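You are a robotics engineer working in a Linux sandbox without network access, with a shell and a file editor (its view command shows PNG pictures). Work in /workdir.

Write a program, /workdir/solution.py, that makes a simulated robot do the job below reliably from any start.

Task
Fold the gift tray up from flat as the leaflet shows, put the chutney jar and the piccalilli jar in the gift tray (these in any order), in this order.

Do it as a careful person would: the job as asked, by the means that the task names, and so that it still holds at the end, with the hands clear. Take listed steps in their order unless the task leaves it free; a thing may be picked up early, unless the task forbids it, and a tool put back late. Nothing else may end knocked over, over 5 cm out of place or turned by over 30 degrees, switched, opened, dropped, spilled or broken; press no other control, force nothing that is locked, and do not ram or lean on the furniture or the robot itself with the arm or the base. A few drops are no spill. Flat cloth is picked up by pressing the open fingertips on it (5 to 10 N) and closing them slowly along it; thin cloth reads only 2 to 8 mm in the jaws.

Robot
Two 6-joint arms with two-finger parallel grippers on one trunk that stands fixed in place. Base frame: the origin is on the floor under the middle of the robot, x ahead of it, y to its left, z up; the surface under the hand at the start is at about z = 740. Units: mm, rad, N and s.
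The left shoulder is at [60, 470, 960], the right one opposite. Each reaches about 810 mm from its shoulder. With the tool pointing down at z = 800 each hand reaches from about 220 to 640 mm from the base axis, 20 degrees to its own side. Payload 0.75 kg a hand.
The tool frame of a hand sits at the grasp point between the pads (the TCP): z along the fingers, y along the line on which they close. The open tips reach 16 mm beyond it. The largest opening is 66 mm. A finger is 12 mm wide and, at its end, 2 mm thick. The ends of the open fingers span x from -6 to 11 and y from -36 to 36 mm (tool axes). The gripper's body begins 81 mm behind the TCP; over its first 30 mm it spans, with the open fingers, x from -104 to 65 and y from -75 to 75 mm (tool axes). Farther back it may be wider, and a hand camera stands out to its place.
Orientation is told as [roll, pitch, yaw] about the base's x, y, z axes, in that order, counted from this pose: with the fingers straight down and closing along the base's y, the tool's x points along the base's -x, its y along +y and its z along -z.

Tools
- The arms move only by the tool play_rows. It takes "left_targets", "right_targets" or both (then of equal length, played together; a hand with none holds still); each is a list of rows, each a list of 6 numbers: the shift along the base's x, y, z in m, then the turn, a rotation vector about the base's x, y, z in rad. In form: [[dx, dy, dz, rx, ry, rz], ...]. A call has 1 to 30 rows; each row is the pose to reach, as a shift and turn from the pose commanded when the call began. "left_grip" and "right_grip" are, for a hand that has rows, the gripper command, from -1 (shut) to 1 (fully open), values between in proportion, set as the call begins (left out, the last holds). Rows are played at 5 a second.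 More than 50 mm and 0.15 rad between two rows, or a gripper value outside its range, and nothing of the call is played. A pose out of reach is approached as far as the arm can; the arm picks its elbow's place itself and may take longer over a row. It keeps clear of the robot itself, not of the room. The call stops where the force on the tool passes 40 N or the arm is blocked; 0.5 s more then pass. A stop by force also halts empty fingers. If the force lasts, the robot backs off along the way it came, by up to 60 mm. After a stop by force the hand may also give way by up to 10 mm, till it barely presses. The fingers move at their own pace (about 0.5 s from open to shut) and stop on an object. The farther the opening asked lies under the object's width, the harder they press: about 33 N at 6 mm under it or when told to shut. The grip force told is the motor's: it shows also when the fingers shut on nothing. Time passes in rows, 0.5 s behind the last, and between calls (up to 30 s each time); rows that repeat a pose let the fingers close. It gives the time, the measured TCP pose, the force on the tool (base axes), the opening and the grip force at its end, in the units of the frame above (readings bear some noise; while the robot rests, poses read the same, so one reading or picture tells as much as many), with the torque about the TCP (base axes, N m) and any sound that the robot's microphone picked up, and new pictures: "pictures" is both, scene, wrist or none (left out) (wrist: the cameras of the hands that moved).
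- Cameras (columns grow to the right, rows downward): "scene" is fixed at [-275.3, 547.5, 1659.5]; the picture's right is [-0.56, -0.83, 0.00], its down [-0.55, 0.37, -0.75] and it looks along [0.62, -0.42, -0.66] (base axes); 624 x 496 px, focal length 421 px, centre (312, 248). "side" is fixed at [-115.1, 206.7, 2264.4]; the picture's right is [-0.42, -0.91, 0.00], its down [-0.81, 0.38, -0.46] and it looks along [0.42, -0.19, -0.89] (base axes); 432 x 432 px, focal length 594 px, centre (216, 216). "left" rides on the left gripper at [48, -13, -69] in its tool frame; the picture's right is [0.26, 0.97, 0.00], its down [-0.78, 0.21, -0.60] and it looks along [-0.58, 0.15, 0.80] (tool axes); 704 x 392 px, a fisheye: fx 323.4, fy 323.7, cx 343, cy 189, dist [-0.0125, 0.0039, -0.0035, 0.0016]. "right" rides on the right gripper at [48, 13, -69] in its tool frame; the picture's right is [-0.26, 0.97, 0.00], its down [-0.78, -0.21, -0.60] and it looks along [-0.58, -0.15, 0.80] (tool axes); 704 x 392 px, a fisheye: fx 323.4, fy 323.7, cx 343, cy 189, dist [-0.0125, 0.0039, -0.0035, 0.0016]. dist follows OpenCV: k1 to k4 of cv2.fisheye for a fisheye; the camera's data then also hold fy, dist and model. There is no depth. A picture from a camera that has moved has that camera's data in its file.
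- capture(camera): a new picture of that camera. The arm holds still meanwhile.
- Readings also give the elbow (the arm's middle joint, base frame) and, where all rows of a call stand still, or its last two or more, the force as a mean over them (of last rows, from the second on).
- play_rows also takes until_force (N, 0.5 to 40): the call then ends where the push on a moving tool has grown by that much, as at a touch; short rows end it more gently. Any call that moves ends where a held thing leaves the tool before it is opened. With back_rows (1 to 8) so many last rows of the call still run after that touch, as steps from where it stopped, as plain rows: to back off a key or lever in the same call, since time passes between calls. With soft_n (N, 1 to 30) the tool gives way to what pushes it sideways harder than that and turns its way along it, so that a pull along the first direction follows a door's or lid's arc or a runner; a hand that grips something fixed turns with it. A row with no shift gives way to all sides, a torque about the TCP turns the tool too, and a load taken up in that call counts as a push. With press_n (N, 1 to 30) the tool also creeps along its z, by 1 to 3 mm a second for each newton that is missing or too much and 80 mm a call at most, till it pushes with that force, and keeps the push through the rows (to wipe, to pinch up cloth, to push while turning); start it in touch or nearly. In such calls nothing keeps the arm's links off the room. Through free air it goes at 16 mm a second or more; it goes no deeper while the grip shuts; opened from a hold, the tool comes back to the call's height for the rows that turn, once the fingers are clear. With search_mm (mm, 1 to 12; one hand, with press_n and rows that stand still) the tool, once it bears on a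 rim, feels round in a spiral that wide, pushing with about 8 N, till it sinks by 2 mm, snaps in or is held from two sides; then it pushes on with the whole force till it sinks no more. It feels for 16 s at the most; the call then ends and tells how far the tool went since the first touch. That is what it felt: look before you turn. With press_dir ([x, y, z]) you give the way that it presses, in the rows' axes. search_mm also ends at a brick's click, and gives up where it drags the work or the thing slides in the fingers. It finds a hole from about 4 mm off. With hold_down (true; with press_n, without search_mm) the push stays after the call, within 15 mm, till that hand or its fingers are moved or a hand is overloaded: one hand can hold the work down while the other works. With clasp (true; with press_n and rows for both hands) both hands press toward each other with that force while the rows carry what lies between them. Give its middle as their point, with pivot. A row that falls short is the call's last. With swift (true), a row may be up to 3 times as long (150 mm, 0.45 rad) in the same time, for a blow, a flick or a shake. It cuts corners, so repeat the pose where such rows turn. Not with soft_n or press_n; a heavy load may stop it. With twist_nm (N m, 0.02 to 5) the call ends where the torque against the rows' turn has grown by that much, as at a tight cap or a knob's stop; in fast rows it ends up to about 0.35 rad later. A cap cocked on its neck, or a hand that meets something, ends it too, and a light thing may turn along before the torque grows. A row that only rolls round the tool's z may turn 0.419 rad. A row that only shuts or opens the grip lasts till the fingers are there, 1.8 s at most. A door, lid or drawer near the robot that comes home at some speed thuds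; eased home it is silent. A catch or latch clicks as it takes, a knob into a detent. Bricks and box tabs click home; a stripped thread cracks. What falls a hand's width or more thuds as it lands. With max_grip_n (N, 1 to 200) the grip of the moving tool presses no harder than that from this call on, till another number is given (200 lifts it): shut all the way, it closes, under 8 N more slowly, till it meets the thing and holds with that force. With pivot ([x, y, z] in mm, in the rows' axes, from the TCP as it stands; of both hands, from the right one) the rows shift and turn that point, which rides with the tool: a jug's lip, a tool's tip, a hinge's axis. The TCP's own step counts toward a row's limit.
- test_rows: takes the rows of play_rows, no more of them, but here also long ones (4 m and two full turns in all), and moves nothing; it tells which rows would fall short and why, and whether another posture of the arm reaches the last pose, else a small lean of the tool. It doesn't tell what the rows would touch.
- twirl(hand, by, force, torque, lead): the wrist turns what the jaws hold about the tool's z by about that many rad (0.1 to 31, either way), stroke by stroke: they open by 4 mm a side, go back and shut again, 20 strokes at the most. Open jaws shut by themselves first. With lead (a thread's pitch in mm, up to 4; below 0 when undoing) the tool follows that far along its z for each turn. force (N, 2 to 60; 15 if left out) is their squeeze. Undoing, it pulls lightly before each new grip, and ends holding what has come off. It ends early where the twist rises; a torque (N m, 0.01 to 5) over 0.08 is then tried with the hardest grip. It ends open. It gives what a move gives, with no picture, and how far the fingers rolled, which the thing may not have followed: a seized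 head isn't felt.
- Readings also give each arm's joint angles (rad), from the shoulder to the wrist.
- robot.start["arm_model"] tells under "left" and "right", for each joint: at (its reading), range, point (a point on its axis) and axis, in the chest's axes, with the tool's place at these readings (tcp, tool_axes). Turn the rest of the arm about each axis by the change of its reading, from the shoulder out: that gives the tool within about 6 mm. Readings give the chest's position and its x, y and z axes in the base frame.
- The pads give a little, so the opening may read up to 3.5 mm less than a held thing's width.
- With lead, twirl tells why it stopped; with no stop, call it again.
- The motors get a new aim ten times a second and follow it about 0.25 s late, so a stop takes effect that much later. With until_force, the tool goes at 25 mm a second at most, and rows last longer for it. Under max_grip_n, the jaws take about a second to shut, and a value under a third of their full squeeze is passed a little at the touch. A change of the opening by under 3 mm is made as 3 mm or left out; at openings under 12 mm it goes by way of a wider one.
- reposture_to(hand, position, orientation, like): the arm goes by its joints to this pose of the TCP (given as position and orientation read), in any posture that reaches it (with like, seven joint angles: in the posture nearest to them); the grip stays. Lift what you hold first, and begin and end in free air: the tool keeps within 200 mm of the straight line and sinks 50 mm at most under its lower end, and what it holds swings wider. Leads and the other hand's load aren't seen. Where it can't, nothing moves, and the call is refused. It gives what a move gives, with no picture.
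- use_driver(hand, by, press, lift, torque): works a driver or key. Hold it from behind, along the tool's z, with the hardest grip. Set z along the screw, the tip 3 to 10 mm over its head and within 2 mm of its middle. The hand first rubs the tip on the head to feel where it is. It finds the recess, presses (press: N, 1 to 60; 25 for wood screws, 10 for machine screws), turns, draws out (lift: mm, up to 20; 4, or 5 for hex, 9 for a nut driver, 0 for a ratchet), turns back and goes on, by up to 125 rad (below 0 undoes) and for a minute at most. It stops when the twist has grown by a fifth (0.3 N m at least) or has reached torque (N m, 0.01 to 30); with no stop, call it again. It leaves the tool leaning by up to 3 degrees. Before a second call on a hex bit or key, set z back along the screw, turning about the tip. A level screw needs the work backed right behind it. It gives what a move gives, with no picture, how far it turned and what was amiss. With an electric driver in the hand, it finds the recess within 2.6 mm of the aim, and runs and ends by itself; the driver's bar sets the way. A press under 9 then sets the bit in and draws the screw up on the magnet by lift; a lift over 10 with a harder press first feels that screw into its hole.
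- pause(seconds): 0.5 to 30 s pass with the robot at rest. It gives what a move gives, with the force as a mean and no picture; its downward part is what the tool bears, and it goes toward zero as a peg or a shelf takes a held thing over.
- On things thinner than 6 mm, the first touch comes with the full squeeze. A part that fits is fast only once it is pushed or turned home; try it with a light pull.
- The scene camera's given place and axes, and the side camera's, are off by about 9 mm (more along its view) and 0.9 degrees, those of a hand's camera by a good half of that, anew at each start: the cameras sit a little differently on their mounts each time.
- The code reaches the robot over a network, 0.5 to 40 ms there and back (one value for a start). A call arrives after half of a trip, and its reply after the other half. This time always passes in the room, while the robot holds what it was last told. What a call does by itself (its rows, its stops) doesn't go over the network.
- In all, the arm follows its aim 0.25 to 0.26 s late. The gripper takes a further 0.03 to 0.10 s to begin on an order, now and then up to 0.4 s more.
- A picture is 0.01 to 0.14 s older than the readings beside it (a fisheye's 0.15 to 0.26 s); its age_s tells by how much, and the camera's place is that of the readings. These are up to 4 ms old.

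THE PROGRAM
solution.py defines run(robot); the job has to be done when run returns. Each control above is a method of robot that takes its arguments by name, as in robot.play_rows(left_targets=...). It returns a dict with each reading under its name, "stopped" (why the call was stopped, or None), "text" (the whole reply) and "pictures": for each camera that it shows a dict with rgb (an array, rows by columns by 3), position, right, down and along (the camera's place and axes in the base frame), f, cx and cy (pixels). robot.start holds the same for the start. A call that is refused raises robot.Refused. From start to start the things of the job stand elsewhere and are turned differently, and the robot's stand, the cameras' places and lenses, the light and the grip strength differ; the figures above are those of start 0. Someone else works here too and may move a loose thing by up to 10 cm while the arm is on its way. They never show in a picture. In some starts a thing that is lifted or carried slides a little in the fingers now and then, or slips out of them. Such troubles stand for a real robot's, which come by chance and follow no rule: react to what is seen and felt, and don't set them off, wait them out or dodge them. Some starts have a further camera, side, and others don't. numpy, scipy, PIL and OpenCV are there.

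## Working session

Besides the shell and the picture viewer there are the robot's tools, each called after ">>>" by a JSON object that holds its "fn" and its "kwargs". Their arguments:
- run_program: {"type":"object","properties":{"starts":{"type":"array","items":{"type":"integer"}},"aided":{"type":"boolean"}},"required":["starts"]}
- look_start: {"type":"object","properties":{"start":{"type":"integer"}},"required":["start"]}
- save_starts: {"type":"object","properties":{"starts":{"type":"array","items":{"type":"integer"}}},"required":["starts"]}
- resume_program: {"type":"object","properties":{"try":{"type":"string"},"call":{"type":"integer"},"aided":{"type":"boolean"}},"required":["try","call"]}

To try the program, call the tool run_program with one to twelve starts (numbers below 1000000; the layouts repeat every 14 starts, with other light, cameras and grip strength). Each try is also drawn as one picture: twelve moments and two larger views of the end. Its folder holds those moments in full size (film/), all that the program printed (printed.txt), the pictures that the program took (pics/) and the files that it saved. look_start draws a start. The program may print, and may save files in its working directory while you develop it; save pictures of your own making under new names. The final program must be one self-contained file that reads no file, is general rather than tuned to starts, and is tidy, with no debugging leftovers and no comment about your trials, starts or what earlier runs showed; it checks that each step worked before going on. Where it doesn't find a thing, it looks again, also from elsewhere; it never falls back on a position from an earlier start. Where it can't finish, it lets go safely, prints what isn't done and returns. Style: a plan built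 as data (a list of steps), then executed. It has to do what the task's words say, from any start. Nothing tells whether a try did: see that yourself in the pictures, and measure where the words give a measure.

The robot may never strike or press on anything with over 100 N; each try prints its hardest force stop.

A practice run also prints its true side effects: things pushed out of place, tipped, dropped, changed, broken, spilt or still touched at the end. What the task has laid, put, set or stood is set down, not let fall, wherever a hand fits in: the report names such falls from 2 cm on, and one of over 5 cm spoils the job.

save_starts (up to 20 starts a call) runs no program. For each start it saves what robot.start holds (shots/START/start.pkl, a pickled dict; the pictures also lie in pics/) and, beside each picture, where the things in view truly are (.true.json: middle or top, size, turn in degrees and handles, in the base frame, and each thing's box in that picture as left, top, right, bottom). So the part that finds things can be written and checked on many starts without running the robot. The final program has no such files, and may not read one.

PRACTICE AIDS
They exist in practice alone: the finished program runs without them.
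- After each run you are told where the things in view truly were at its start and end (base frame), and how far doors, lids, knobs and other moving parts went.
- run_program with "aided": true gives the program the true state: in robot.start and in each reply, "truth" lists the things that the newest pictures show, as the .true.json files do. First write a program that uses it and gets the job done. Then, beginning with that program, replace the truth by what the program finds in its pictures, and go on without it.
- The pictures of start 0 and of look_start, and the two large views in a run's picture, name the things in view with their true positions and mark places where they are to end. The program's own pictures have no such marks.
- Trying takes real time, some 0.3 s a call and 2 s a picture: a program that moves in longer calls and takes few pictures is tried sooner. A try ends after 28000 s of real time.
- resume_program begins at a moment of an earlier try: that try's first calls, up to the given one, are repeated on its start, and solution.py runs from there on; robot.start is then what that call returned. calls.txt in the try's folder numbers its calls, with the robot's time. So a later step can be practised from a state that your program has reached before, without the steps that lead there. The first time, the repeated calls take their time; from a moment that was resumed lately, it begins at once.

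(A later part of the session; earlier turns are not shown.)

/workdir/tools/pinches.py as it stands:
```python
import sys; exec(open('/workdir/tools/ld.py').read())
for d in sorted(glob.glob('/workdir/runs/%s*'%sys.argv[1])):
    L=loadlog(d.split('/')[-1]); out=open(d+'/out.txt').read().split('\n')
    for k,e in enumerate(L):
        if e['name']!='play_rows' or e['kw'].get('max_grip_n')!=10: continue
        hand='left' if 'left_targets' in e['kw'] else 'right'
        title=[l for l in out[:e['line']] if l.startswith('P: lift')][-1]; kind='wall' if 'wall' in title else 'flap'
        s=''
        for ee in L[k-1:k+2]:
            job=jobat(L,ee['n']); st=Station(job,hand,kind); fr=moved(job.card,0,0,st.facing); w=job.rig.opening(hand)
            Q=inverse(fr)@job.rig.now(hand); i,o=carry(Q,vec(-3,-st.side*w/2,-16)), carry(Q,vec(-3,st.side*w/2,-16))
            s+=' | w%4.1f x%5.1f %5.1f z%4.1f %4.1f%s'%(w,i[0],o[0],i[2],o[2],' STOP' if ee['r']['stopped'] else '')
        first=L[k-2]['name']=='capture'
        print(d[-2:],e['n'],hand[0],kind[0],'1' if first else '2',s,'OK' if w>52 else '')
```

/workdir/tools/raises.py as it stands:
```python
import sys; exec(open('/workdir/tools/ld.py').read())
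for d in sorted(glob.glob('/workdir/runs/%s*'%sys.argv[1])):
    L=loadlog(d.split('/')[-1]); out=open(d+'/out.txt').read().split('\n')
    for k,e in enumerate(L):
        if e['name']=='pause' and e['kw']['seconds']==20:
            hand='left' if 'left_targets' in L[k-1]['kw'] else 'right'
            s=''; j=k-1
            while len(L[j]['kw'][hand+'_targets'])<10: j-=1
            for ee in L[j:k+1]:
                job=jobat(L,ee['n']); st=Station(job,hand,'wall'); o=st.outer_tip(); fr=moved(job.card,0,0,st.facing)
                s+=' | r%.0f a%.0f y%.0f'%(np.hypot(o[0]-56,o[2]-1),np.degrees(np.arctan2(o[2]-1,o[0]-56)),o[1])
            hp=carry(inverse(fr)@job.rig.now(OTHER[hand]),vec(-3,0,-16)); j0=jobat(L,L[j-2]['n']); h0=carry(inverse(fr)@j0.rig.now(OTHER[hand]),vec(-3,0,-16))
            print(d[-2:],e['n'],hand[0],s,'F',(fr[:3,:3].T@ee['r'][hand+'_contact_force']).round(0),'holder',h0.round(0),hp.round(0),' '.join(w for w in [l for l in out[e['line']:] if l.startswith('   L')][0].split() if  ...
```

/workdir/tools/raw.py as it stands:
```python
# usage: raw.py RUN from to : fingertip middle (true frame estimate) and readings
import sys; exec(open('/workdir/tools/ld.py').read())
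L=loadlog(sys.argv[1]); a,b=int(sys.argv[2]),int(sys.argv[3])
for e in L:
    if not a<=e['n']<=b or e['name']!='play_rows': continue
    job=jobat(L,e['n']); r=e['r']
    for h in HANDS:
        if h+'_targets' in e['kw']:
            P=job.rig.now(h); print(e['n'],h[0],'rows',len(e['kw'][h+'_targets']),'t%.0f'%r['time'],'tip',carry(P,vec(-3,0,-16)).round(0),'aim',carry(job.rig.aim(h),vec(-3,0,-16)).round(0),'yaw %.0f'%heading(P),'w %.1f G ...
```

```bash
cd /workdir && python3 tools/raw.py 035_start66 109 120; echo; python3 tools/raw.py 035_start71 88 125; python3 tools/pinches.py 035
```

```text
109 l rows 12 t282 tip [374. 167. 888.] aim [374. 168. 889.] yaw -65 w 66.0 G 0 F [-3.  4. -0.]  
109 r rows 12 t282 tip [ 376. -167.  887.] aim [ 374. -168.  889.] yaw 65 w 66.0 G 0 F [ 2.  3. -3.]  
110 l rows 13 t285 tip [376. 168. 765.] aim [378. 167. 764.] yaw 1 w 66.0 G 0 F [-0. -2.  3.]  
110 r rows 13 t285 tip [ 381. -194.  886.] aim [ 380. -196.  884.] yaw 85 w 66.0 G 0 F [ 5.  2. -1.]  
112 l rows 8 t288 tip [376. 173. 740.] aim [371. 182. 727.] yaw -0 w 66.0 G 0 F [-1. -0. 19.]  
113 l rows 6 t290 tip [376. 171. 740.] aim [371. 179. 726.] yaw -1 w 59.2 G 10 F [ 3. -5. 12.]  
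114 l rows 8 t292 tip [376. 163. 758.] aim [367. 155. 742.] yaw 0 w 56.0 G 8 F [-8. 14. 25.]  
115 l rows 8 t294 tip [380. 166. 811.] aim [379. 163. 812.] yaw -0 w 60.0 G 0 F [ 6. -4. -2.]  
116 l rows 3 t295 tip [379. 165. 811.] aim [374. 168. 889.] yaw 0 w 66.0 G 0 F [ 5. -5. -3.]  
117 l rows 10 t298 tip [384. 159. 774.] aim [380. 162. 854.] yaw 64 w 66.0 G 0 F [-1.  1. -2.]  

88 l rows 17 t219 tip [373. 166. 888.] aim [374. 168. 889.] yaw -66 w 66.0 G 0 F [-4.  5. -1.]  
88 r rows 17 t219 tip [ 374. -165.  891.] aim [ 374. -168.  889.] yaw 65 w 66.0 G 0 F [ 6.  5. -2.]  
89 l rows 9 t222 tip [372.  78. 763.] aim [374.  76. 764.] yaw -27 w 66.0 G 0 F [ 1. -2.  2.]  
89 r rows 9 t222 tip [ 381. -195.  888.] aim [ 380. -196.  884.] yaw 85 w 66.0 G 0 F [ 5.  3. -2.]  
91 l rows 9 t225 tip [373.  78. 742.] aim [370.  93. 722.] yaw -28 w 66.0 G 0 F [ 2. -7. 23.]  
92 l rows 6 t227 tip [372.  77. 742.] aim [369.  91. 722.] yaw -29 w 62.2 G 10 F [ 1. -4. 18.]  
93 l rows 8 t229 tip [366.  66. 755.] aim [351.  69. 737.] yaw -26 w 46.2 G 0 F [-2.  9. 19.]  
94 l rows 8 t231 tip [371.  69. 806.] aim [369.  68. 812.] yaw -27 w 50.2 G 0 F [ 5. -8. -3.]  
95 l rows 7 t233 tip [376. 168. 886.] aim [374. 168. 889.] yaw -65 w 66.0 G 0 F [ 6. -6. -1.]  
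95 r rows 7 t233 tip [ 373. -168.  891.] aim [ 374. -168.  889.] yaw 65 w 66.0 G 0 F [-4. -5. -0.]  
96 l rows 9 t236 tip [374.  75. 763.] aim [374.  75. 764.] yaw -27 w 66.0 G 0 F [ 2. -2.  2.]  
96 r rows 9 t236 tip [ 379. -195.  883.] aim [ 380. -196.  884.] yaw 84 w 66.0 G 0 F [ 6.  3. -1.]  
98 l rows 9 t238 tip [370.  76. 742.] aim [371.  91. 722.] yaw -29 w 66.0 G 0 F [ 2. -6. 21.]  
99 l rows 6 t241 tip [372.  78. 742.] aim [369.  89. 721.] yaw -29 w 56.0 G 9 F [ 2. -4. 17.]  
100 l rows 8 t243 tip [372.  74. 756.] aim [350.  64. 735.] yaw -28 w 57.2 G 0 F [ 3. -6.  1.] stopped in row 8 (left hand): the force  
101 l rows 3 t244 tip [374.  74. 757.] aim [372.  74. 756.] yaw -28 w 65.2 G 0 F [ 5. -8.  2.]  
102 l rows 8 t246 tip [364.  54. 850.] aim [365.  57. 856.] yaw -28 w 66.0 G 0 F [ 0. -0. -2.]  
103 l rows 9 t248 tip [372. 164. 892.] aim [374. 168. 889.] yaw -65 w 66.0 G 0 F [ 6. -6. -0.]  
103 r rows 9 t248 tip [ 373. -171.  883.] aim [ 374. -168.  889.] yaw 66 w 66.0 G 0 F [-4. -4.  0.]  
104 l rows 9 t251 tip [373.  69. 763.] aim [374.  68. 764.] yaw -27 w 66.0 G 0 F [ 1. -2.  2.]  
104 r rows 9 t251 tip [ 381. -197.  883.] aim [ 380. -196.  884.] yaw 85 w 66.0 G 0 F [ 5.  2. -1.]  
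106 l rows 9 t254 tip [371.  72. 742.] aim [371.  85. 721.] yaw -29 w 66.0 G 0 F [ 2. -6. 20.]  
107 l rows 6 t256 tip [370.  70. 741.] aim [370.  83. 721.] yaw -29 w 59.2 G 8 F [-0. -2. 19.]  
108 l rows 8 t258 tip [372.  67. 751.] aim [351.  59. 736.] yaw -28 w 59.2 G 0 F [ 4. -6.  1.] stopped in row 7 (left hand): the force  
109 l rows 3 t259 tip [373.  68. 752.] aim [372.  67. 751.] yaw -28 w 65.6 G 0 F [ 2. -3.  0.]  
110 l rows 8 t261 tip [367.  55. 850.] aim [368.  57. 855.] yaw -29 w 66.0 G 0 F [ 0. -2. -4.]  
111 l rows 8 t263 tip [376. 164. 892.] aim [374. 168. 889.] yaw -65 w 66.0 G 0 F [ 7. -5. -1.]  
111 r rows 8 t263 tip [ 374. -169.  890.] aim [ 374. -168.  889.] yaw 66 w 66.0 G 0 F [-4. -5. -1.]  
112 l rows 9 t266 tip [377.  70. 764.] aim [376.  65. 764.] yaw -28 w 66.0 G 0 F [ 1. -1.  2.]  
112 r rows 9 t266 tip [ 381. -196.  883.] aim [ 380. -196.  884.] yaw 84 w 66.0 G 0 F [ 5.  4. -1.]  
114 l rows 9 t268 tip [371.  68. 742.] aim [373.  81. 721.] yaw -29 w 66.0 G 0 F [-2.  2. 28.]  
115 l rows 6 t270 tip [370.  66. 742.] aim [372.  79. 720.] yaw -29 w 62.0 G 11 F [-2. -1. 20.]  
116 l rows 8 t272 tip [369.  60. 758.] aim [355.  57. 736.] yaw -26 w 55.8 G 9 F [-6. 17. 24.]  
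117 l rows 8 t273 tip [369.  59. 759.] aim [373.  60. 812.] yaw -27 w 58.8 G 0 F [ 1. -4.  4.] stopped in row 2 (left hand): the force  
118 l rows 3 t274 tip [370.  60. 761.] aim [369.  59. 759.] yaw -27 w 65.4 G 0 F [-3.  7.  4.]  
119 l rows 3 t276 tip [370.  60. 761.] aim [369.  59. 759.] yaw -27 w 65.6 G 0 F [-3.  8.  2.]  
42 35 r w 1  | w65.2 x 46.5 111.6 z 1.2 -0.1 | w61.5 x 47.2 108.7 z 1.3  0.0 | w44.2 x 47.2  84.5 z 2.3 25.9 
42 42 r w 1  | w65.9 x 47.3 113.2 z 1.2  0.3 | w58.9 x 47.6 106.5 z 1.4  0.1 | w53.6 x 48.4  93.4 z 2.7 31.8 OK
42 68 l w 1  | w65.9 x 44.9 110.8 z 2.8  1.5 | w61.9 x 45.8 107.7 z 2.9  1.2 | w57.7 x 46.6  95.2 z 4.0 35.2 OK
42 94 r f 1  | w65.9 x130.3 196.2 z 1.6  0.6 | w58.7 x134.5 193.2 z 1.9  0.4 | w55.2 x132.5 178.1 z 2.7 33.9 OK
42 101 l f 1  | w65.9 x131.1 197.0 z 2.7  1.5 | w60.9 x131.5 192.3 z 2.6  1.0 | w57.3 x130.8 178.2 z 3.9 36.1 OK
58 48 r w 1  | w66.1 x 45.1 111.2 z 1.8  0.7 | w62.7 x 45.8 108.5 z 1.7  0.2 | w50.4 x 46.8  89.3 z 2.8 29.9 
58 74 l w 1  | w66.1 x 45.6 111.7 z 1.8  1.0 | w61.6 x 46.7 108.2 z 1.8  0.4 | w44.0 x 46.1  83.1 z 2.7 26.7 
58 81 l w 1  | w66.1 x 45.9 111.9 z 2.1  1.0 | w61.6 x 46.5 108.1 z 1.8  0.2 | w44.5 x 46.5  84.2 z 2.6 26.3 
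58 88 l w 1  | w66.1 x 44.4 110.4 z 2.2  0.7 | w63.3 x 44.7 108.0 z 2.0  0.2 | w50.1 x 45.7  87.9 z 2.8 29.7 
58 113 r f 1  | w66.1 x132.9 199.0 z 1.6  1.1 | w59.9 x133.2 193.1 z 1.6  0.2 | w56.3 x130.4 177.1 z 2.8 34.3 OK
58 120 l f 1  | w66.1 x129.9 196.0 z 1.6  0.1 | w61.6 x132.3 193.8 z 1.8 -0.1 | w57.7 x132.1 179.9 z 2.4 34.8 OK
59 35 r w 1  | w66.0 x 45.4 111.4 z 2.3  1.3 | w62.4 x 46.5 108.8 z 2.1  0.8 | w43.4 x 46.3  82.9 z 3.5 26.9 
59 42 r w 1  | w66.0 x 48.2 114.2 z 2.3  1.0 | w59.3 x 48.8 108.1 z 2.2  0.6 | w54.6 x 49.6  95.5 z 3.8 33.4 OK
59 69 l w 1  | w66.0 x 45.7 111.7 z 3.0  1.9 | w61.9 x 46.4 108.3 z 3.0  1.6 | w46.3 x 46.7  85.9 z 4.3 29.0 
59 76 l w 1  | w66.0 x 45.8 111.7 z 3.0  1.9 | w61.6 x 46.2 107.8 z 3.1  1.7 | w55.6 x 49.2  95.8 z 4.7 35.1 OK
59 102 r f 1  | w66.0 x131.2 197.2 z 2.1  0.9 | w61.9 x132.2 194.1 z 2.1  0.5 | w56.4 x133.4 179.7 z 3.2 35.3 OK
59 109 l f 1  | w66.0 x129.2 195.2 z 2.8  1.9 | w63.2 x130.0 193.2 z 2.8  1.4 | w56.9 x131.9 178.5 z 4.5 37.1 OK
61 53 r w 1  | w65.9 x 45.4 111.3 z 3.9  3.0 | w61.8 x 45.9 107.7 z 3.9  2.5 | w44.8 x 46.2  84.1 z 4.2 28.2 
61 60 r w 1  | w65.9 x 45.0 110.8 z 3.7  2.4 | w62.4 x 45.6 107.9 z 3.9  2.2 | w47.7 x 45.4  86.0 z 4.5 29.7 
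61 67 r w 1  | w65.9 x 45.9 111.8 z 3.9  2.4 | w61.4 x 46.9 108.2 z 3.8  1.9 | w57.0 x 47.6  95.5 z 4.7 35.4 OK
61 93 l w 1  | w65.9 x 46.2 112.1 z 3.6  2.3 | w61.4 x 46.6 108.0 z 3.7  2.3 | w47.0 x 46.1  85.9 z 5.1 30.2 
61 100 l w 1  | w65.9 x 45.9 111.7 z 3.6  2.4 | w51.8 x 56.6 108.3 z 3.6  2.2 | w55.7 x 44.1  99.6 z68.9 73.8 OK
61 106 l w 1  | w65.9 x 45.7 111.6 z 3.4  2.7 | w61.1 x 46.9 108.0 z 3.5  2.1 | w55.0 x 49.5  95.7 z 5.4 35.1 OK
61 132 r f 1  | w65.9 x130.5 196.4 z 3.6  2.6 | w61.4 x130.4 191.8 z 3.5  1.9 | w56.6 x130.5 177.3 z 4.5 36.4 OK
61 139 l f 1  | w65.6 x130.9 196.5 z 3.4  2.1 | w56.0 x137.4 193.4 z 3.2  1.8 | w53.4 x133.0 177.1 z 5.3 35.4 OK
64 29 r w 1  | w66.0 x 44.8 110.8 z 2.8  1.6 | w63.2 x 45.2 108.3 z 2.6  1.0 | w58.0 x 47.4  96.0 z 3.7 35.4 OK
64 55 l w 1  | w66.0 x 45.9 111.8 z 2.4  1.3 | w61.6 x 46.7 108.2 z 2.3  0.7 | w56.8 x 48.0  95.6 z 3.9 34.9 OK
64 81 r f 1  | w66.0 x131.1 197.1 z 3.0  1.7 | w58.2 x135.2 193.4 z 3.0  1.3 | w54.8 x133.0 178.3 z 3.6 34.4 OK
64 88 l f 1  | w66.0 x130.2 196.2 z 1.9  0.7 | w59.6 x134.1 193.7 z 2.2  0.5 | w56.0 x133.9 180.1 z 3.4 35.0 OK
66 47 r w 1  | w66.0 x 44.6 110.5 z 1.0 -0.3 | w63.6 x 45.1 108.7 z 1.0 -0.6 | w58.8 x 46.0  95.6 z 2.1 33.7 OK
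66 73 l w 1  | w66.0 x 46.2 112.2 z 0.5 -0.4 | w61.8 x 47.0 108.8 z 0.8 -0.9 | w60.4 x 46.0 104.5 z 1.4 16.0 STOP OK
66 81 l w 1  | w66.0 x 44.2 110.2 z 0.6 -0.7 | w64.0 x 44.7 108.7 z 0.6 -1.1 | w59.2 x 45.3  95.1 z 1.7 33.8 OK
66 106 r f 1  | w66.0 x131.1 197.1 z 1.1 -0.2 | w58.0 x135.6 193.6 z 1.1 -0.3 | w55.0 x133.5 178.7 z 1.6 32.9 OK
66 113 l f 1  | w66.0 x133.5 199.5 z 0.6 -0.0 | w59.2 x134.4 193.6 z 0.6 -0.7 | w56.0 x133.2 179.3 z 1.9 33.7 OK
68 52 r w 1  | w65.9 x 46.0 111.8 z 3.1  2.1 | w61.6 x 46.9 108.5 z 3.2  1.9 | w43.7 x 46.1  83.0 z 4.5 27.9 
68 59 r w 1  | w65.9 x 45.8 111.7 z 2.9  1.5 | w56.2 x 52.3 108.4 z 3.1  1.5 | w53.0 x 51.7  96.1 z 4.8 33.8 OK
68 84 l w 1  | w65.9 x 46.7 112.5 z 3.0  2.1 | w61.6 x 46.7 108.3 z 3.1  1.9 | w56.9 x 48.0  95.7 z 4.0 35.0 OK
68 110 r f 1  | w65.9 x130.2 196.1 z 2.6  1.4 | w58.9 x134.4 193.3 z 2.9  1.4 | w55.0 x132.6 178.0 z 4.4 35.6 OK
68 117 l f 1  | w65.9 x132.3 198.2 z 3.5  2.6 | w55.8 x136.9 192.7 z 3.6  2.1 | w59.7 x126.9 186.4 z67.8 72.8 OK
68 123 l f 1  | w65.9 x130.4 196.3 z 3.5  3.0 | w62.4 x130.8 193.1 z 3.6  2.3 | w58.5 x131.1 179.6 z 4.6 37.2 OK
69 35 r w 1  | w65.9 x 45.0 110.9 z 2.0  0.9 | w62.6 x 45.3 107.9 z 2.2  0.8 | w48.2 x 45.0  85.5 z 2.5 28.6 
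69 63 l w 1  | w65.9 x 45.5 111.4 z 3.3  2.3 | w62.6 x 46.0 108.6 z 3.2  2.1 | w48.2 x 45.8  86.6 z 5.1 30.8 
69 70 l w 1  | w65.9 x 45.2 111.0 z 3.2  2.0 | w58.7 x 49.1 107.7 z 3.3  1.8 | w54.7 x 49.7  95.8 z 5.3 34.7 OK
69 96 r f 1  | w65.9 x131.0 196.8 z 2.3  1.1 | w61.2 x133.1 194.2 z 2.4  0.6 | w57.2 x132.2 179.3 z 2.8 35.3 OK
69 103 l f 1  | w65.5 x129.9 195.4 z 3.2  1.9 | w62.6 x130.6 193.2 z 3.1  1.8 | w58.7 x129.8 178.5 z 5.0 37.9 OK
71 51 r w 1  | w66.0 x 45.8 111.8 z 2.6  1.6 | w52.8 x 55.4 108.2 z 3.0  1.8 | w57.2 x 41.7  98.7 z64.9 69.8 OK
71 57 r w 1  | w66.0 x 46.5 112.5 z 3.1  2.7 | w60.8 x 47.3 108.1 z 3.0  1.9 | w46.2 x 46.7  86.0 z 4.1 28.3 
71 64 r w 1  | w66.0 x 46.2 112.2 z 2.9  2.4 | w60.2 x 47.7 107.8 z 2.9  1.9 | w51.4 x 54.0  97.2 z 4.3 32.1 
71 92 l w 1  | w66.0 x 45.4 111.4 z 2.3  1.4 | w62.2 x 45.7 107.8 z 2.2  1.0 | w46.2 x 45.0  84.0 z 3.0 27.9 
71 99 l w 1  | w66.0 x 44.3 110.3 z 2.2  0.9 | w56.0 x 51.7 107.7 z 2.3  0.8 | w57.2 x 50.3 101.6 z 3.7 28.9 STOP OK
71 107 l w 1  | w66.0 x 46.7 112.7 z 2.2  1.3 | w59.2 x 48.1 107.2 z 2.2  0.7 | w59.2 x 47.3 104.3 z 3.2 19.2 STOP OK
71 115 l w 1  | w66.0 x 45.0 111.0 z 2.0  1.2 | w62.0 x 44.9 106.9 z 2.1  1.1 | w55.8 x 46.4  94.0 z 3.1 32.3 OK
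74 43 r w 1  | w65.7 x 47.1 112.8 z 2.7  1.6 | w60.6 x 47.3 107.8 z 2.7  1.3 | w46.4 x 46.0  85.3 z 4.1 28.9 
74 50 r w 1  | w65.9 x 45.5 111.4 z 2.8  1.3 | w62.3 x 46.2 108.5 z 3.0  1.3 | w58.0 x 46.8  95.6 z 4.3 35.7 OK
74 76 l w 1  | w65.9 x 47.3 113.2 z 3.1  2.1 | w60.2 x 47.8 108.0 z 3.3  2.0 | w58.0 x 45.7  99.1 z 3.7 26.2 STOP OK
74 84 l w 1  | w65.9 x 46.0 111.9 z 3.1  2.4 | w61.2 x 46.4 107.6 z 3.2  1.7 | w57.0 x 46.9  95.5 z 3.8 33.6 OK
74 110 r f 1  | w65.9 x131.1 197.0 z 2.1  1.2 | w61.6 x131.6 193.2 z 2.5  0.9 | w57.6 x131.3 178.8 z 3.8 36.3 OK
74 117 l f 1  | w65.9 x129.9 195.8 z 3.3  2.2 | w59.1 x134.5 193.5 z 3.3  1.7 | w55.7 x134.1 179.9 z 4.2 35.9 OK
```

```bash
cd /workdir && for d in runs/034* runs/035*; do echo "${d#runs/} $(grep -B1 '^## 13' $d/out.txt | head -1 | sed 's/.*\] //')"; done; echo; for s in 42 61; do sed -n '/^## 13/,/^## 16/p' runs/035_start$s/out.txt | cut -c1-200; done; python3 tools/raises.py 035 | tail -22
```

```text
034_start42 
034_start43 e--=-12 e-+=-12 e+-=-12 e++=-12 F-=16 F+=16 W-=88 W+=88
034_start44 e--=-9 e-+=-14 e+-=-9 e++=-14 F-=13 F+=16 W-=87 W+=90
034_start46 e--=-11 e-+=-13 e+-=-11 e++=-13 F-=14 F+=16 W-=88 W+=89
034_start48 e--=-8 e-+=-8 e+-=-8 e++=-8 F-=16 F+=12 W-=87 W+=87
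034_start49 e--=-4 e-+=-10 e+-=-4 e++=-10 F-=16 F+=17 W-=86 W+=88
034_start51 e--=-12 e-+=-12 e+-=-12 e++=-12 F-=14 F+=15 W-=88 W+=88
034_start53 e--=-7 e-+=-8 e+-=-7 e++=-8 F-=14 F+=12 W-=87 W+=87
035_start42 e--=-13 e-+=-14 e+-=-13 e++=-14 F-=16 F+=14 W-=89 W+=90
035_start58 e--=-13 e-+=-13 e+-=-13 e++=-13 F-=16 F+=14 W-=89 W+=89
035_start59 e--=-13 e-+=-23 e+-=-13 e++=-23 F-=17 F+=17 W-=89 W+=92
035_start61 e--=-24 e-+=-17 e+-=-24 e++=-17 F-=14 F+=16 W-=90 W+=90
035_start64 e--=-13 e-+=-14 e+-=-13 e++=-14 F-=15 F+=14 W-=90 W+=90
035_start66 
035_start68 e--=-16 e-+=-11 e+-=-16 e++=-11 F-=15 F+=14 W-=90 W+=88
035_start69 e--=-15 e-+=-16 e+-=-15 e++=-16 F-=16 F+=16 W-=90 W+=90
035_start71 
035_start74 e--=-13 e-+=-20 e+-=-13 e++=-20 F-=15 F+=16 W-=89 W+=91

## 13 call 104 t=280
P: fold in the ears on the right
   L106 r ok 130 0.91 (384 2 -91) err [ 1.9 -1.   0.1] 
   L120 lr ok 273 0.97 (385 3 -92) err [ 0.5 -1.4  0.7] e--=-13 e-+=-14 e+-=94(-10) e++=93 F-=16 F+=14 W-=80 W+=79
P: fold in the ears on the right
   L122 r ok 106 0.82 (385 3 -92) err [ 1.1 -0.6  0.4] 
   L124 lr ok 278 0.97 (385 3 -92) err [ 0.7 -1.4  0.7] e--=-13 e-+=-14 e+-=94(-3) e++=93 F-=16 F+=14 W-=80 W+=79
## 14 call 124 t=339
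P: fold in the ears on the left
   L126 l ok 101 0.86 (385 3 -92) err [ 0.5 -1.2  0.9] 
   L140 lr ok 240 0.96 (386 1 -91) err [ 0.9 -1.3  0.6] e--=92 e-+=94 e+-=94(+7) e++=93 F-=16 F+=14 W-=81 W+=78
## 15 call 140 t=390
P: square the long walls
   L144 l ok 97 0.69 (386 1 -91) err [ 0.8 -1.8  0.6] 
   L152 lr ok 218 0.87 (385 0 -91) err [ 0.3 -0.9  0.7] e--=92 e-+=94 e+-=93(+10) e++=93 F-=16 F+=14 W-=90 W+=90
## 16 call 152 t=413
## 13 call 142 t=347
P: fold in the ears on the right
   L144 r ok 136 0.94 (386 -3 -90) err [-0.2 -2.5 -0.4] 
   L158 lr ok 278 0.99 (386 0 -90) err [-0.6  0.1 -0.4] e--=-24 e-+=-17 e+-=96 e++=91 F-=14 F+=16 W-=80 W+=80
## 14 call 158 t=398
P: fold in the ears on the left
   L160 l ok 113 0.94 (386 0 -90) err [-1.   0.3 -0.4] 
P:   stopped in row 5 (left hand): the force on the tool passed its limit at 40 N (the readings are from after the stop); the commanded pose is now the measured one
   L174 lr ok 242 0.97 (391 -14 -91) err [-0.8  0.1 -0.2] e--=-9 e-+=94(-3) e+-=95 e++=91 F-=14 F+=16 W-=74 W+=77
P: fold in the ears on the left
   L176 l ok 99 0.86 (391 -14 -91) err [-0.3  0.5  0.1] 
   L184 lr ok 250 0.98 (391 -15 -91) err [-0.6 -0.3 -0.2] e--=96 e-+=94 e+-=95 e++=91 F-=14 F+=16 W-=82 W+=77
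## 15 call 184 t=467
P: square the long walls
   L188 l ok 97 0.80 (391 -15 -91) err [-0.7  0.1 -0.1] 
   L196 lr ok 227 0.95 (390 -17 -91) err [-1.  -0.5 -0.1] e--=96 e-+=94 e+-=95 e++=91 F-=14 F+=16 W-=92(-3) W+=91
## 16 call 196 t=490
42 54 r  | r43 a144 y37 | r44 a146 y39 | r44 a148 y39 F [ 3. -1.  5.] holder [ -3. -41.   3.] [ -4. -40.   3.] W-=89
42 80 l  | r45 a143 y39 | r45 a147 y39 | r46 a149 y40 F [5. 3. 6.] holder [-5. 45.  1.] [-7. 45.  1.] W-=89 W+=90
58 60 r  | r45 a144 y39 | r45 a146 y39 | r46 a149 y39 F [ 3. -2.  5.] holder [ -2. -43.   2.] [ -3. -43.   2.] W-=89
58 99 l  | r45 a145 y40 | r46 a148 y40 F [4. 3. 6.] holder [-4. 43.  1.] [-5. 43.  1.] W-=89 W+=89
59 55 r  | r43 a145 y38 | r44 a149 y39 F [ 3. -5.  7.] holder [ -4. -42.   3.] [ -5. -41.   3.] W-=89
59 88 l  | r46 a142 y39 | r45 a147 y39 | r46 a151 y39 F [4. 4. 5.] holder [-6. 43.  3.] [-7. 43.  2.] W-=89 W+=92
61 79 r  | r47 a143 y39 | r47 a147 y39 | r48 a151 y39 F [ 3. -3.  6.] holder [ -4. -42.   3.] [ -5. -41.   3.] W-=92
61 118 l  | r44 a142 y38 | r44 a145 y38 | r45 a149 y38 F [2. 3. 6.] holder [-4. 43.  4.] [-4. 43.  4.] W-=90 W+=90
64 41 r  | r44 a144 y38 | r44 a145 y39 | r44 a148 y40 F [ 4. -1.  6.] holder [ -4. -43.   3.] [ -5. -43.   3.] W-=90
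64 67 l  | r45 a143 y39 | r45 a146 y39 | r46 a149 y39 F [3. 4. 6.] holder [-3. 41.  3.] [-5. 41.  3.] W-=89 W+=90
66 59 r  | r45 a144 y39 | r45 a146 y39 | r45 a149 y39 F [ 3. -4.  5.] holder [ -4. -44.   1.] [ -5. -43.   1.] W-=89
66 92 l  | r44 a145 y37 | r44 a149 y38 F [3. 4. 5.] holder [-4. 42.  2.] [-5. 42.  2.] W-=89 W+=88
68 70 r  | r46 a145 y38 | r46 a148 y38 F [ 4. -4.  5.] holder [ -2. -43.   2.] [ -5. -43.   2.] W+=88
68 96 l  | r47 a143 y37 | r47 a146 y37 | r48 a149 y38 F [3. 5. 6.] holder [-2. 44.  3.] [-4. 44.  3.] W-=90 W+=88
69 49 r  | r43 a143 y39 | r43 a146 y39 | r44 a149 y40 F [ 4. -4.  6.] holder [ -4. -42.   3.] [ -5. -42.   3.] W-=90
69 82 l  | r44 a142 y39 | r44 a146 y39 | r45 a149 y39 F [5. 4. 5.] holder [-4. 44.  2.] [-5. 44.  2.] W-=90 W+=90
71 78 r  | r46 a142 y39 | r47 a146 y39 | r47 a150 y39 F [ 2. -1.  5.] holder [ -3. -44.   2.] [ -4. -43.   2.] W-=90
74 62 r  | r44 a140 y39 | r44 a145 y39 | r44 a149 y39 F [ 4. -4.  6.] holder [ -4. -45.   3.] [ -6. -44.   3.] W-=89
74 96 l  | r44 a142 y39 | r44 a146 y39 | r44 a149 y39 F [5. 6. 6.] holder [-5. 42.  3.] [-6. 42.  3.] W-=89 W+=91
```

```bash
cd /workdir && cat src/a_math.py; cat tools/sub.py; cat tools/dry.py
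```

```text
from collections import namedtuple
from contextlib import contextmanager, suppress
from functools import cached_property
from itertools import product

import cv2
import numpy as np
from scipy.ndimage import map_coordinates
from scipy.optimize import least_squares
from scipy.spatial.transform import Rotation

# ----------------------------------------------------------------------------
# Poses. Lengths are in mm. A pose is a 4 x 4 matrix. The "hand frame" sits at
# the TCP: y is the line on which the jaws close, z points back along the
# fingers, and it equals the base axes when the orientation reads [0, 0, 0].
# ----------------------------------------------------------------------------

HANDS = ("left", "right")
SIDE = {"left": 1, "right": -1}
OTHER = {"left": "right", "right": "left"}
TABLE = 740.0


def vec(*numbers):
    return np.array(numbers, float)


def unit(v):
    return v / (np.linalg.norm(v, axis=-1, keepdims=True) + 1e-12)


def turn(rotvec):
    return cv2.Rodrigues(np.array(rotvec, float))[0]


def rotvec(matrix):
    return Rotation.from_matrix(matrix).as_rotvec()


def about_x(degrees):
    return turn([np.radians(degrees), 0, 0])


def about_y(degrees):
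    return turn([0, np.radians(degrees), 0])


def about_z(degrees):
    return turn([0, 0, np.radians(degrees)])


def pose(position=(0, 0, 0), rotation=np.eye(3)):
    matrix = np.eye(4)
    matrix[:3, :3] = rotation
    matrix[:3, 3] = position
    return matrix


def inverse(matrix):
    return pose(-matrix[:3, :3].T @ matrix[:3, 3], matrix[:3, :3].T)


def carry(matrix, points):
    return np.asarray(points, float) @ matrix[:3, :3].T + matrix[:3, 3]


def nudge(six):
    return pose(six[:3], turn(six[3:6]))


def unnudge(matrix):
    return np.concatenate([matrix[:3, 3], rotvec(matrix[:3, :3])])


def shifted(matrix, *shift):
    return pose(matrix[:3, 3] + shift, matrix[:3, :3])


def heading(matrix):
    return np.degrees(np.arctan2(matrix[1, 0], matrix[0, 0]))


def wrap(degrees, period=360.0):
    return (degrees + period / 2) % period - period / 2


def read_pose(reply, hand):
    rotation = Rotation.from_euler("xyz", reply[hand + "_orientation"]).as_matrix()
    return pose(reply[hand + "_position"], rotation)

def sub(f,a,b):
    f='/workdir/src/'+f; s=open(f).read(); assert s.count(a)==1,(f,a,s.count(a)); open(f,'w').write(s.replace(a,b))
def between(f,a,b,new):
    f='/workdir/src/'+f; s=open(f).read(); i=s.index(a); j=s.index(b,i) if b else len(s); open(f,'w').write(s[:i]+new+s[j:])
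# dry run of solution.py (dev build) on a kinematic fake robot with ideal vision: dry.py [layout ...] [-v]
import sys,pickle,os
src=open('/workdir/solution.py').read(); os.chdir('/tmp'); exec(src)
LAY={0:((451,-65,98),(680,243),(333,-403)),1:((417,4,-123),(358,240),(450,-316)),2:((474,33,91),(283,237),(439,-322)),3:((434,49,111),(289,323),(427,-315)),4:((349,-135,5),(310,237),(361,-379)),5:((403,-1,113),(331,268),(459,-294)),6:((372,-61,-24),(451,257),(547,-341)),7:((424,90,113),(506,296),(370,-298)),8:((422,-53,-137),(514,411),(378,-318)),9:((444,-152,81),(536,233),(327,-512)),10:((372,-108,-106),(372,233),(422,-309)),11:((401,-32,16),(456,213),(236,-280)),12:((429,-76,133),(446,249),(391,-287)),13:((499,17,-71),(514,251),(313,-286))}
LOW=[]
class Fake:
    Refused=RuntimeError
    def __init__(s):
        s.t=0; s.P={'left':pose((359,675,1020)),'right':pose((315,-161,1075))}; s.w={'left':66,'right':66}; s.heard=None; s.start=s.rep()
    def rep(s):
        r=dict(time=s.t,stopped=None,text='',pictures={},heard=s.heard); s.heard=None
        for h in HANDS: r.update({h+'_position':list(s.P[h][:3,3]),h+'_orientation':list(Rotation.from_matrix(s.P[h][:3,:3]).as_euler('xyz')),h+'_contact_force':[0,0,0],h+'_ft_torque':[0,0,0],h+'_gripper_width':s.w[h],h+'_grasp_force':0})
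        return r
    def play_rows(s,**k):
        for h in HANDS:
            if h+'_targets' in k:
                R=np.array(k[h+'_targets']); assert len(R)<=30; prev=np.zeros(6)
                for r in R:
                    assert np.linalg.norm(r[:3]-prev[:3])<.05 and np.linalg.norm(rotvec(turn(r[3:])@turn(prev[3:]).T))<.15,('row too long',h); prev=r
                    p=gripper_points(pose(s.P[h][:3,3]+r[:3]*1000,turn(r[3:])@s.P[h][:3,:3]),s.w[h]); LOW.append((len(MARKS)-1,p[p[:,2]<795]))
                    if np.maximum(p[:,0]-190,p[:,2]-833).min()<8: say('  !! platform',h,len(MARKS)-1)
                    if p[:-56,2].min()<755: say('  !! table',h,len(MARKS)-1)
                s.P[h]=pose(s.P[h][:3,3]+R[-1,:3]*1000,turn(R[-1,3:])@s.P[h][:3,:3])
                if h+'_grip' in k: s.w[h]=(k[h+'_grip']+1)*33
                if k.get('max_grip_n')==10: s.w[h]=59
                if k.get('max_grip_n')==20: s.w[h]=41
                if k.get('max_grip_n')==5: s.heard='click, click'
        s.t+=len(R)*.2+.5; return s.rep()
    def pause(s,seconds): s.t+=seconds; return s.rep()
    def capture(s,camera): return s.rep()
def _survey(job):
    job.rig.travel({h:mirrored(h,*LOOKOUTS[1]) for h in HANDS}); job.card=on_table(*lay[0])
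    for a in job.rig.arms.values(): a.droop*=0; a.sag*=0
PLAN[0]=PLAN[0]._replace(action=_survey); Arm.learn_droop=lambda s,r:None
def _look(job,hands):
    for n,a in job.angles.items():
        if n in job.doubts and n[0]=='wall' and a==55: job.angles[n]=87
    job.doubts={}; return True
_Job.look=_look
def search_jars(job,known):
    for l in JAR_LOOKOUTS: job.rig.travel({h:mirrored(h,*l) for h in HANDS})
    return [vec(*p) for p in lay[1:]]
def lid_near(job,hand,place,within,others): return place
def peek(*a): pass
_cg=choose_grasp
def choose_grasp(*a): r=_cg(*a); say('  !! grasp',a[1].round(),r[0],round(r[1]),r[2]); return r
for k in [int(a) for a in sys.argv[1:] if a!='-v'] or LAY:
    lay=LAY[k]; OUT.clear(); MARKS.clear(); LOG.clear(); builtins.print('layout',k,end=' '); run(Fake())
    builtins.print('   ',' | '.join(dict.fromkeys(l.strip() for l in OUT[:-1] if l.startswith(('  !!','Trace','P:   ')) or '-v' in sys.argv)), MARKS[-1][1], 'calls t=%.0f'%LOG[-1]['r']['time'])
    if OUT[-1].startswith('Trace'): builtins.print(OUT[-1][-900:])
P=np.concatenate([p for m,p in LOW if 5<=m<=18 and len(p)])
for y in (200,250,340,350,360,370): q=P[np.abs(P[:,1])>y]; len(q) and builtins.print('|y|>',y,'x',q[:,0].min().round(),q[:,0].max().round())
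```

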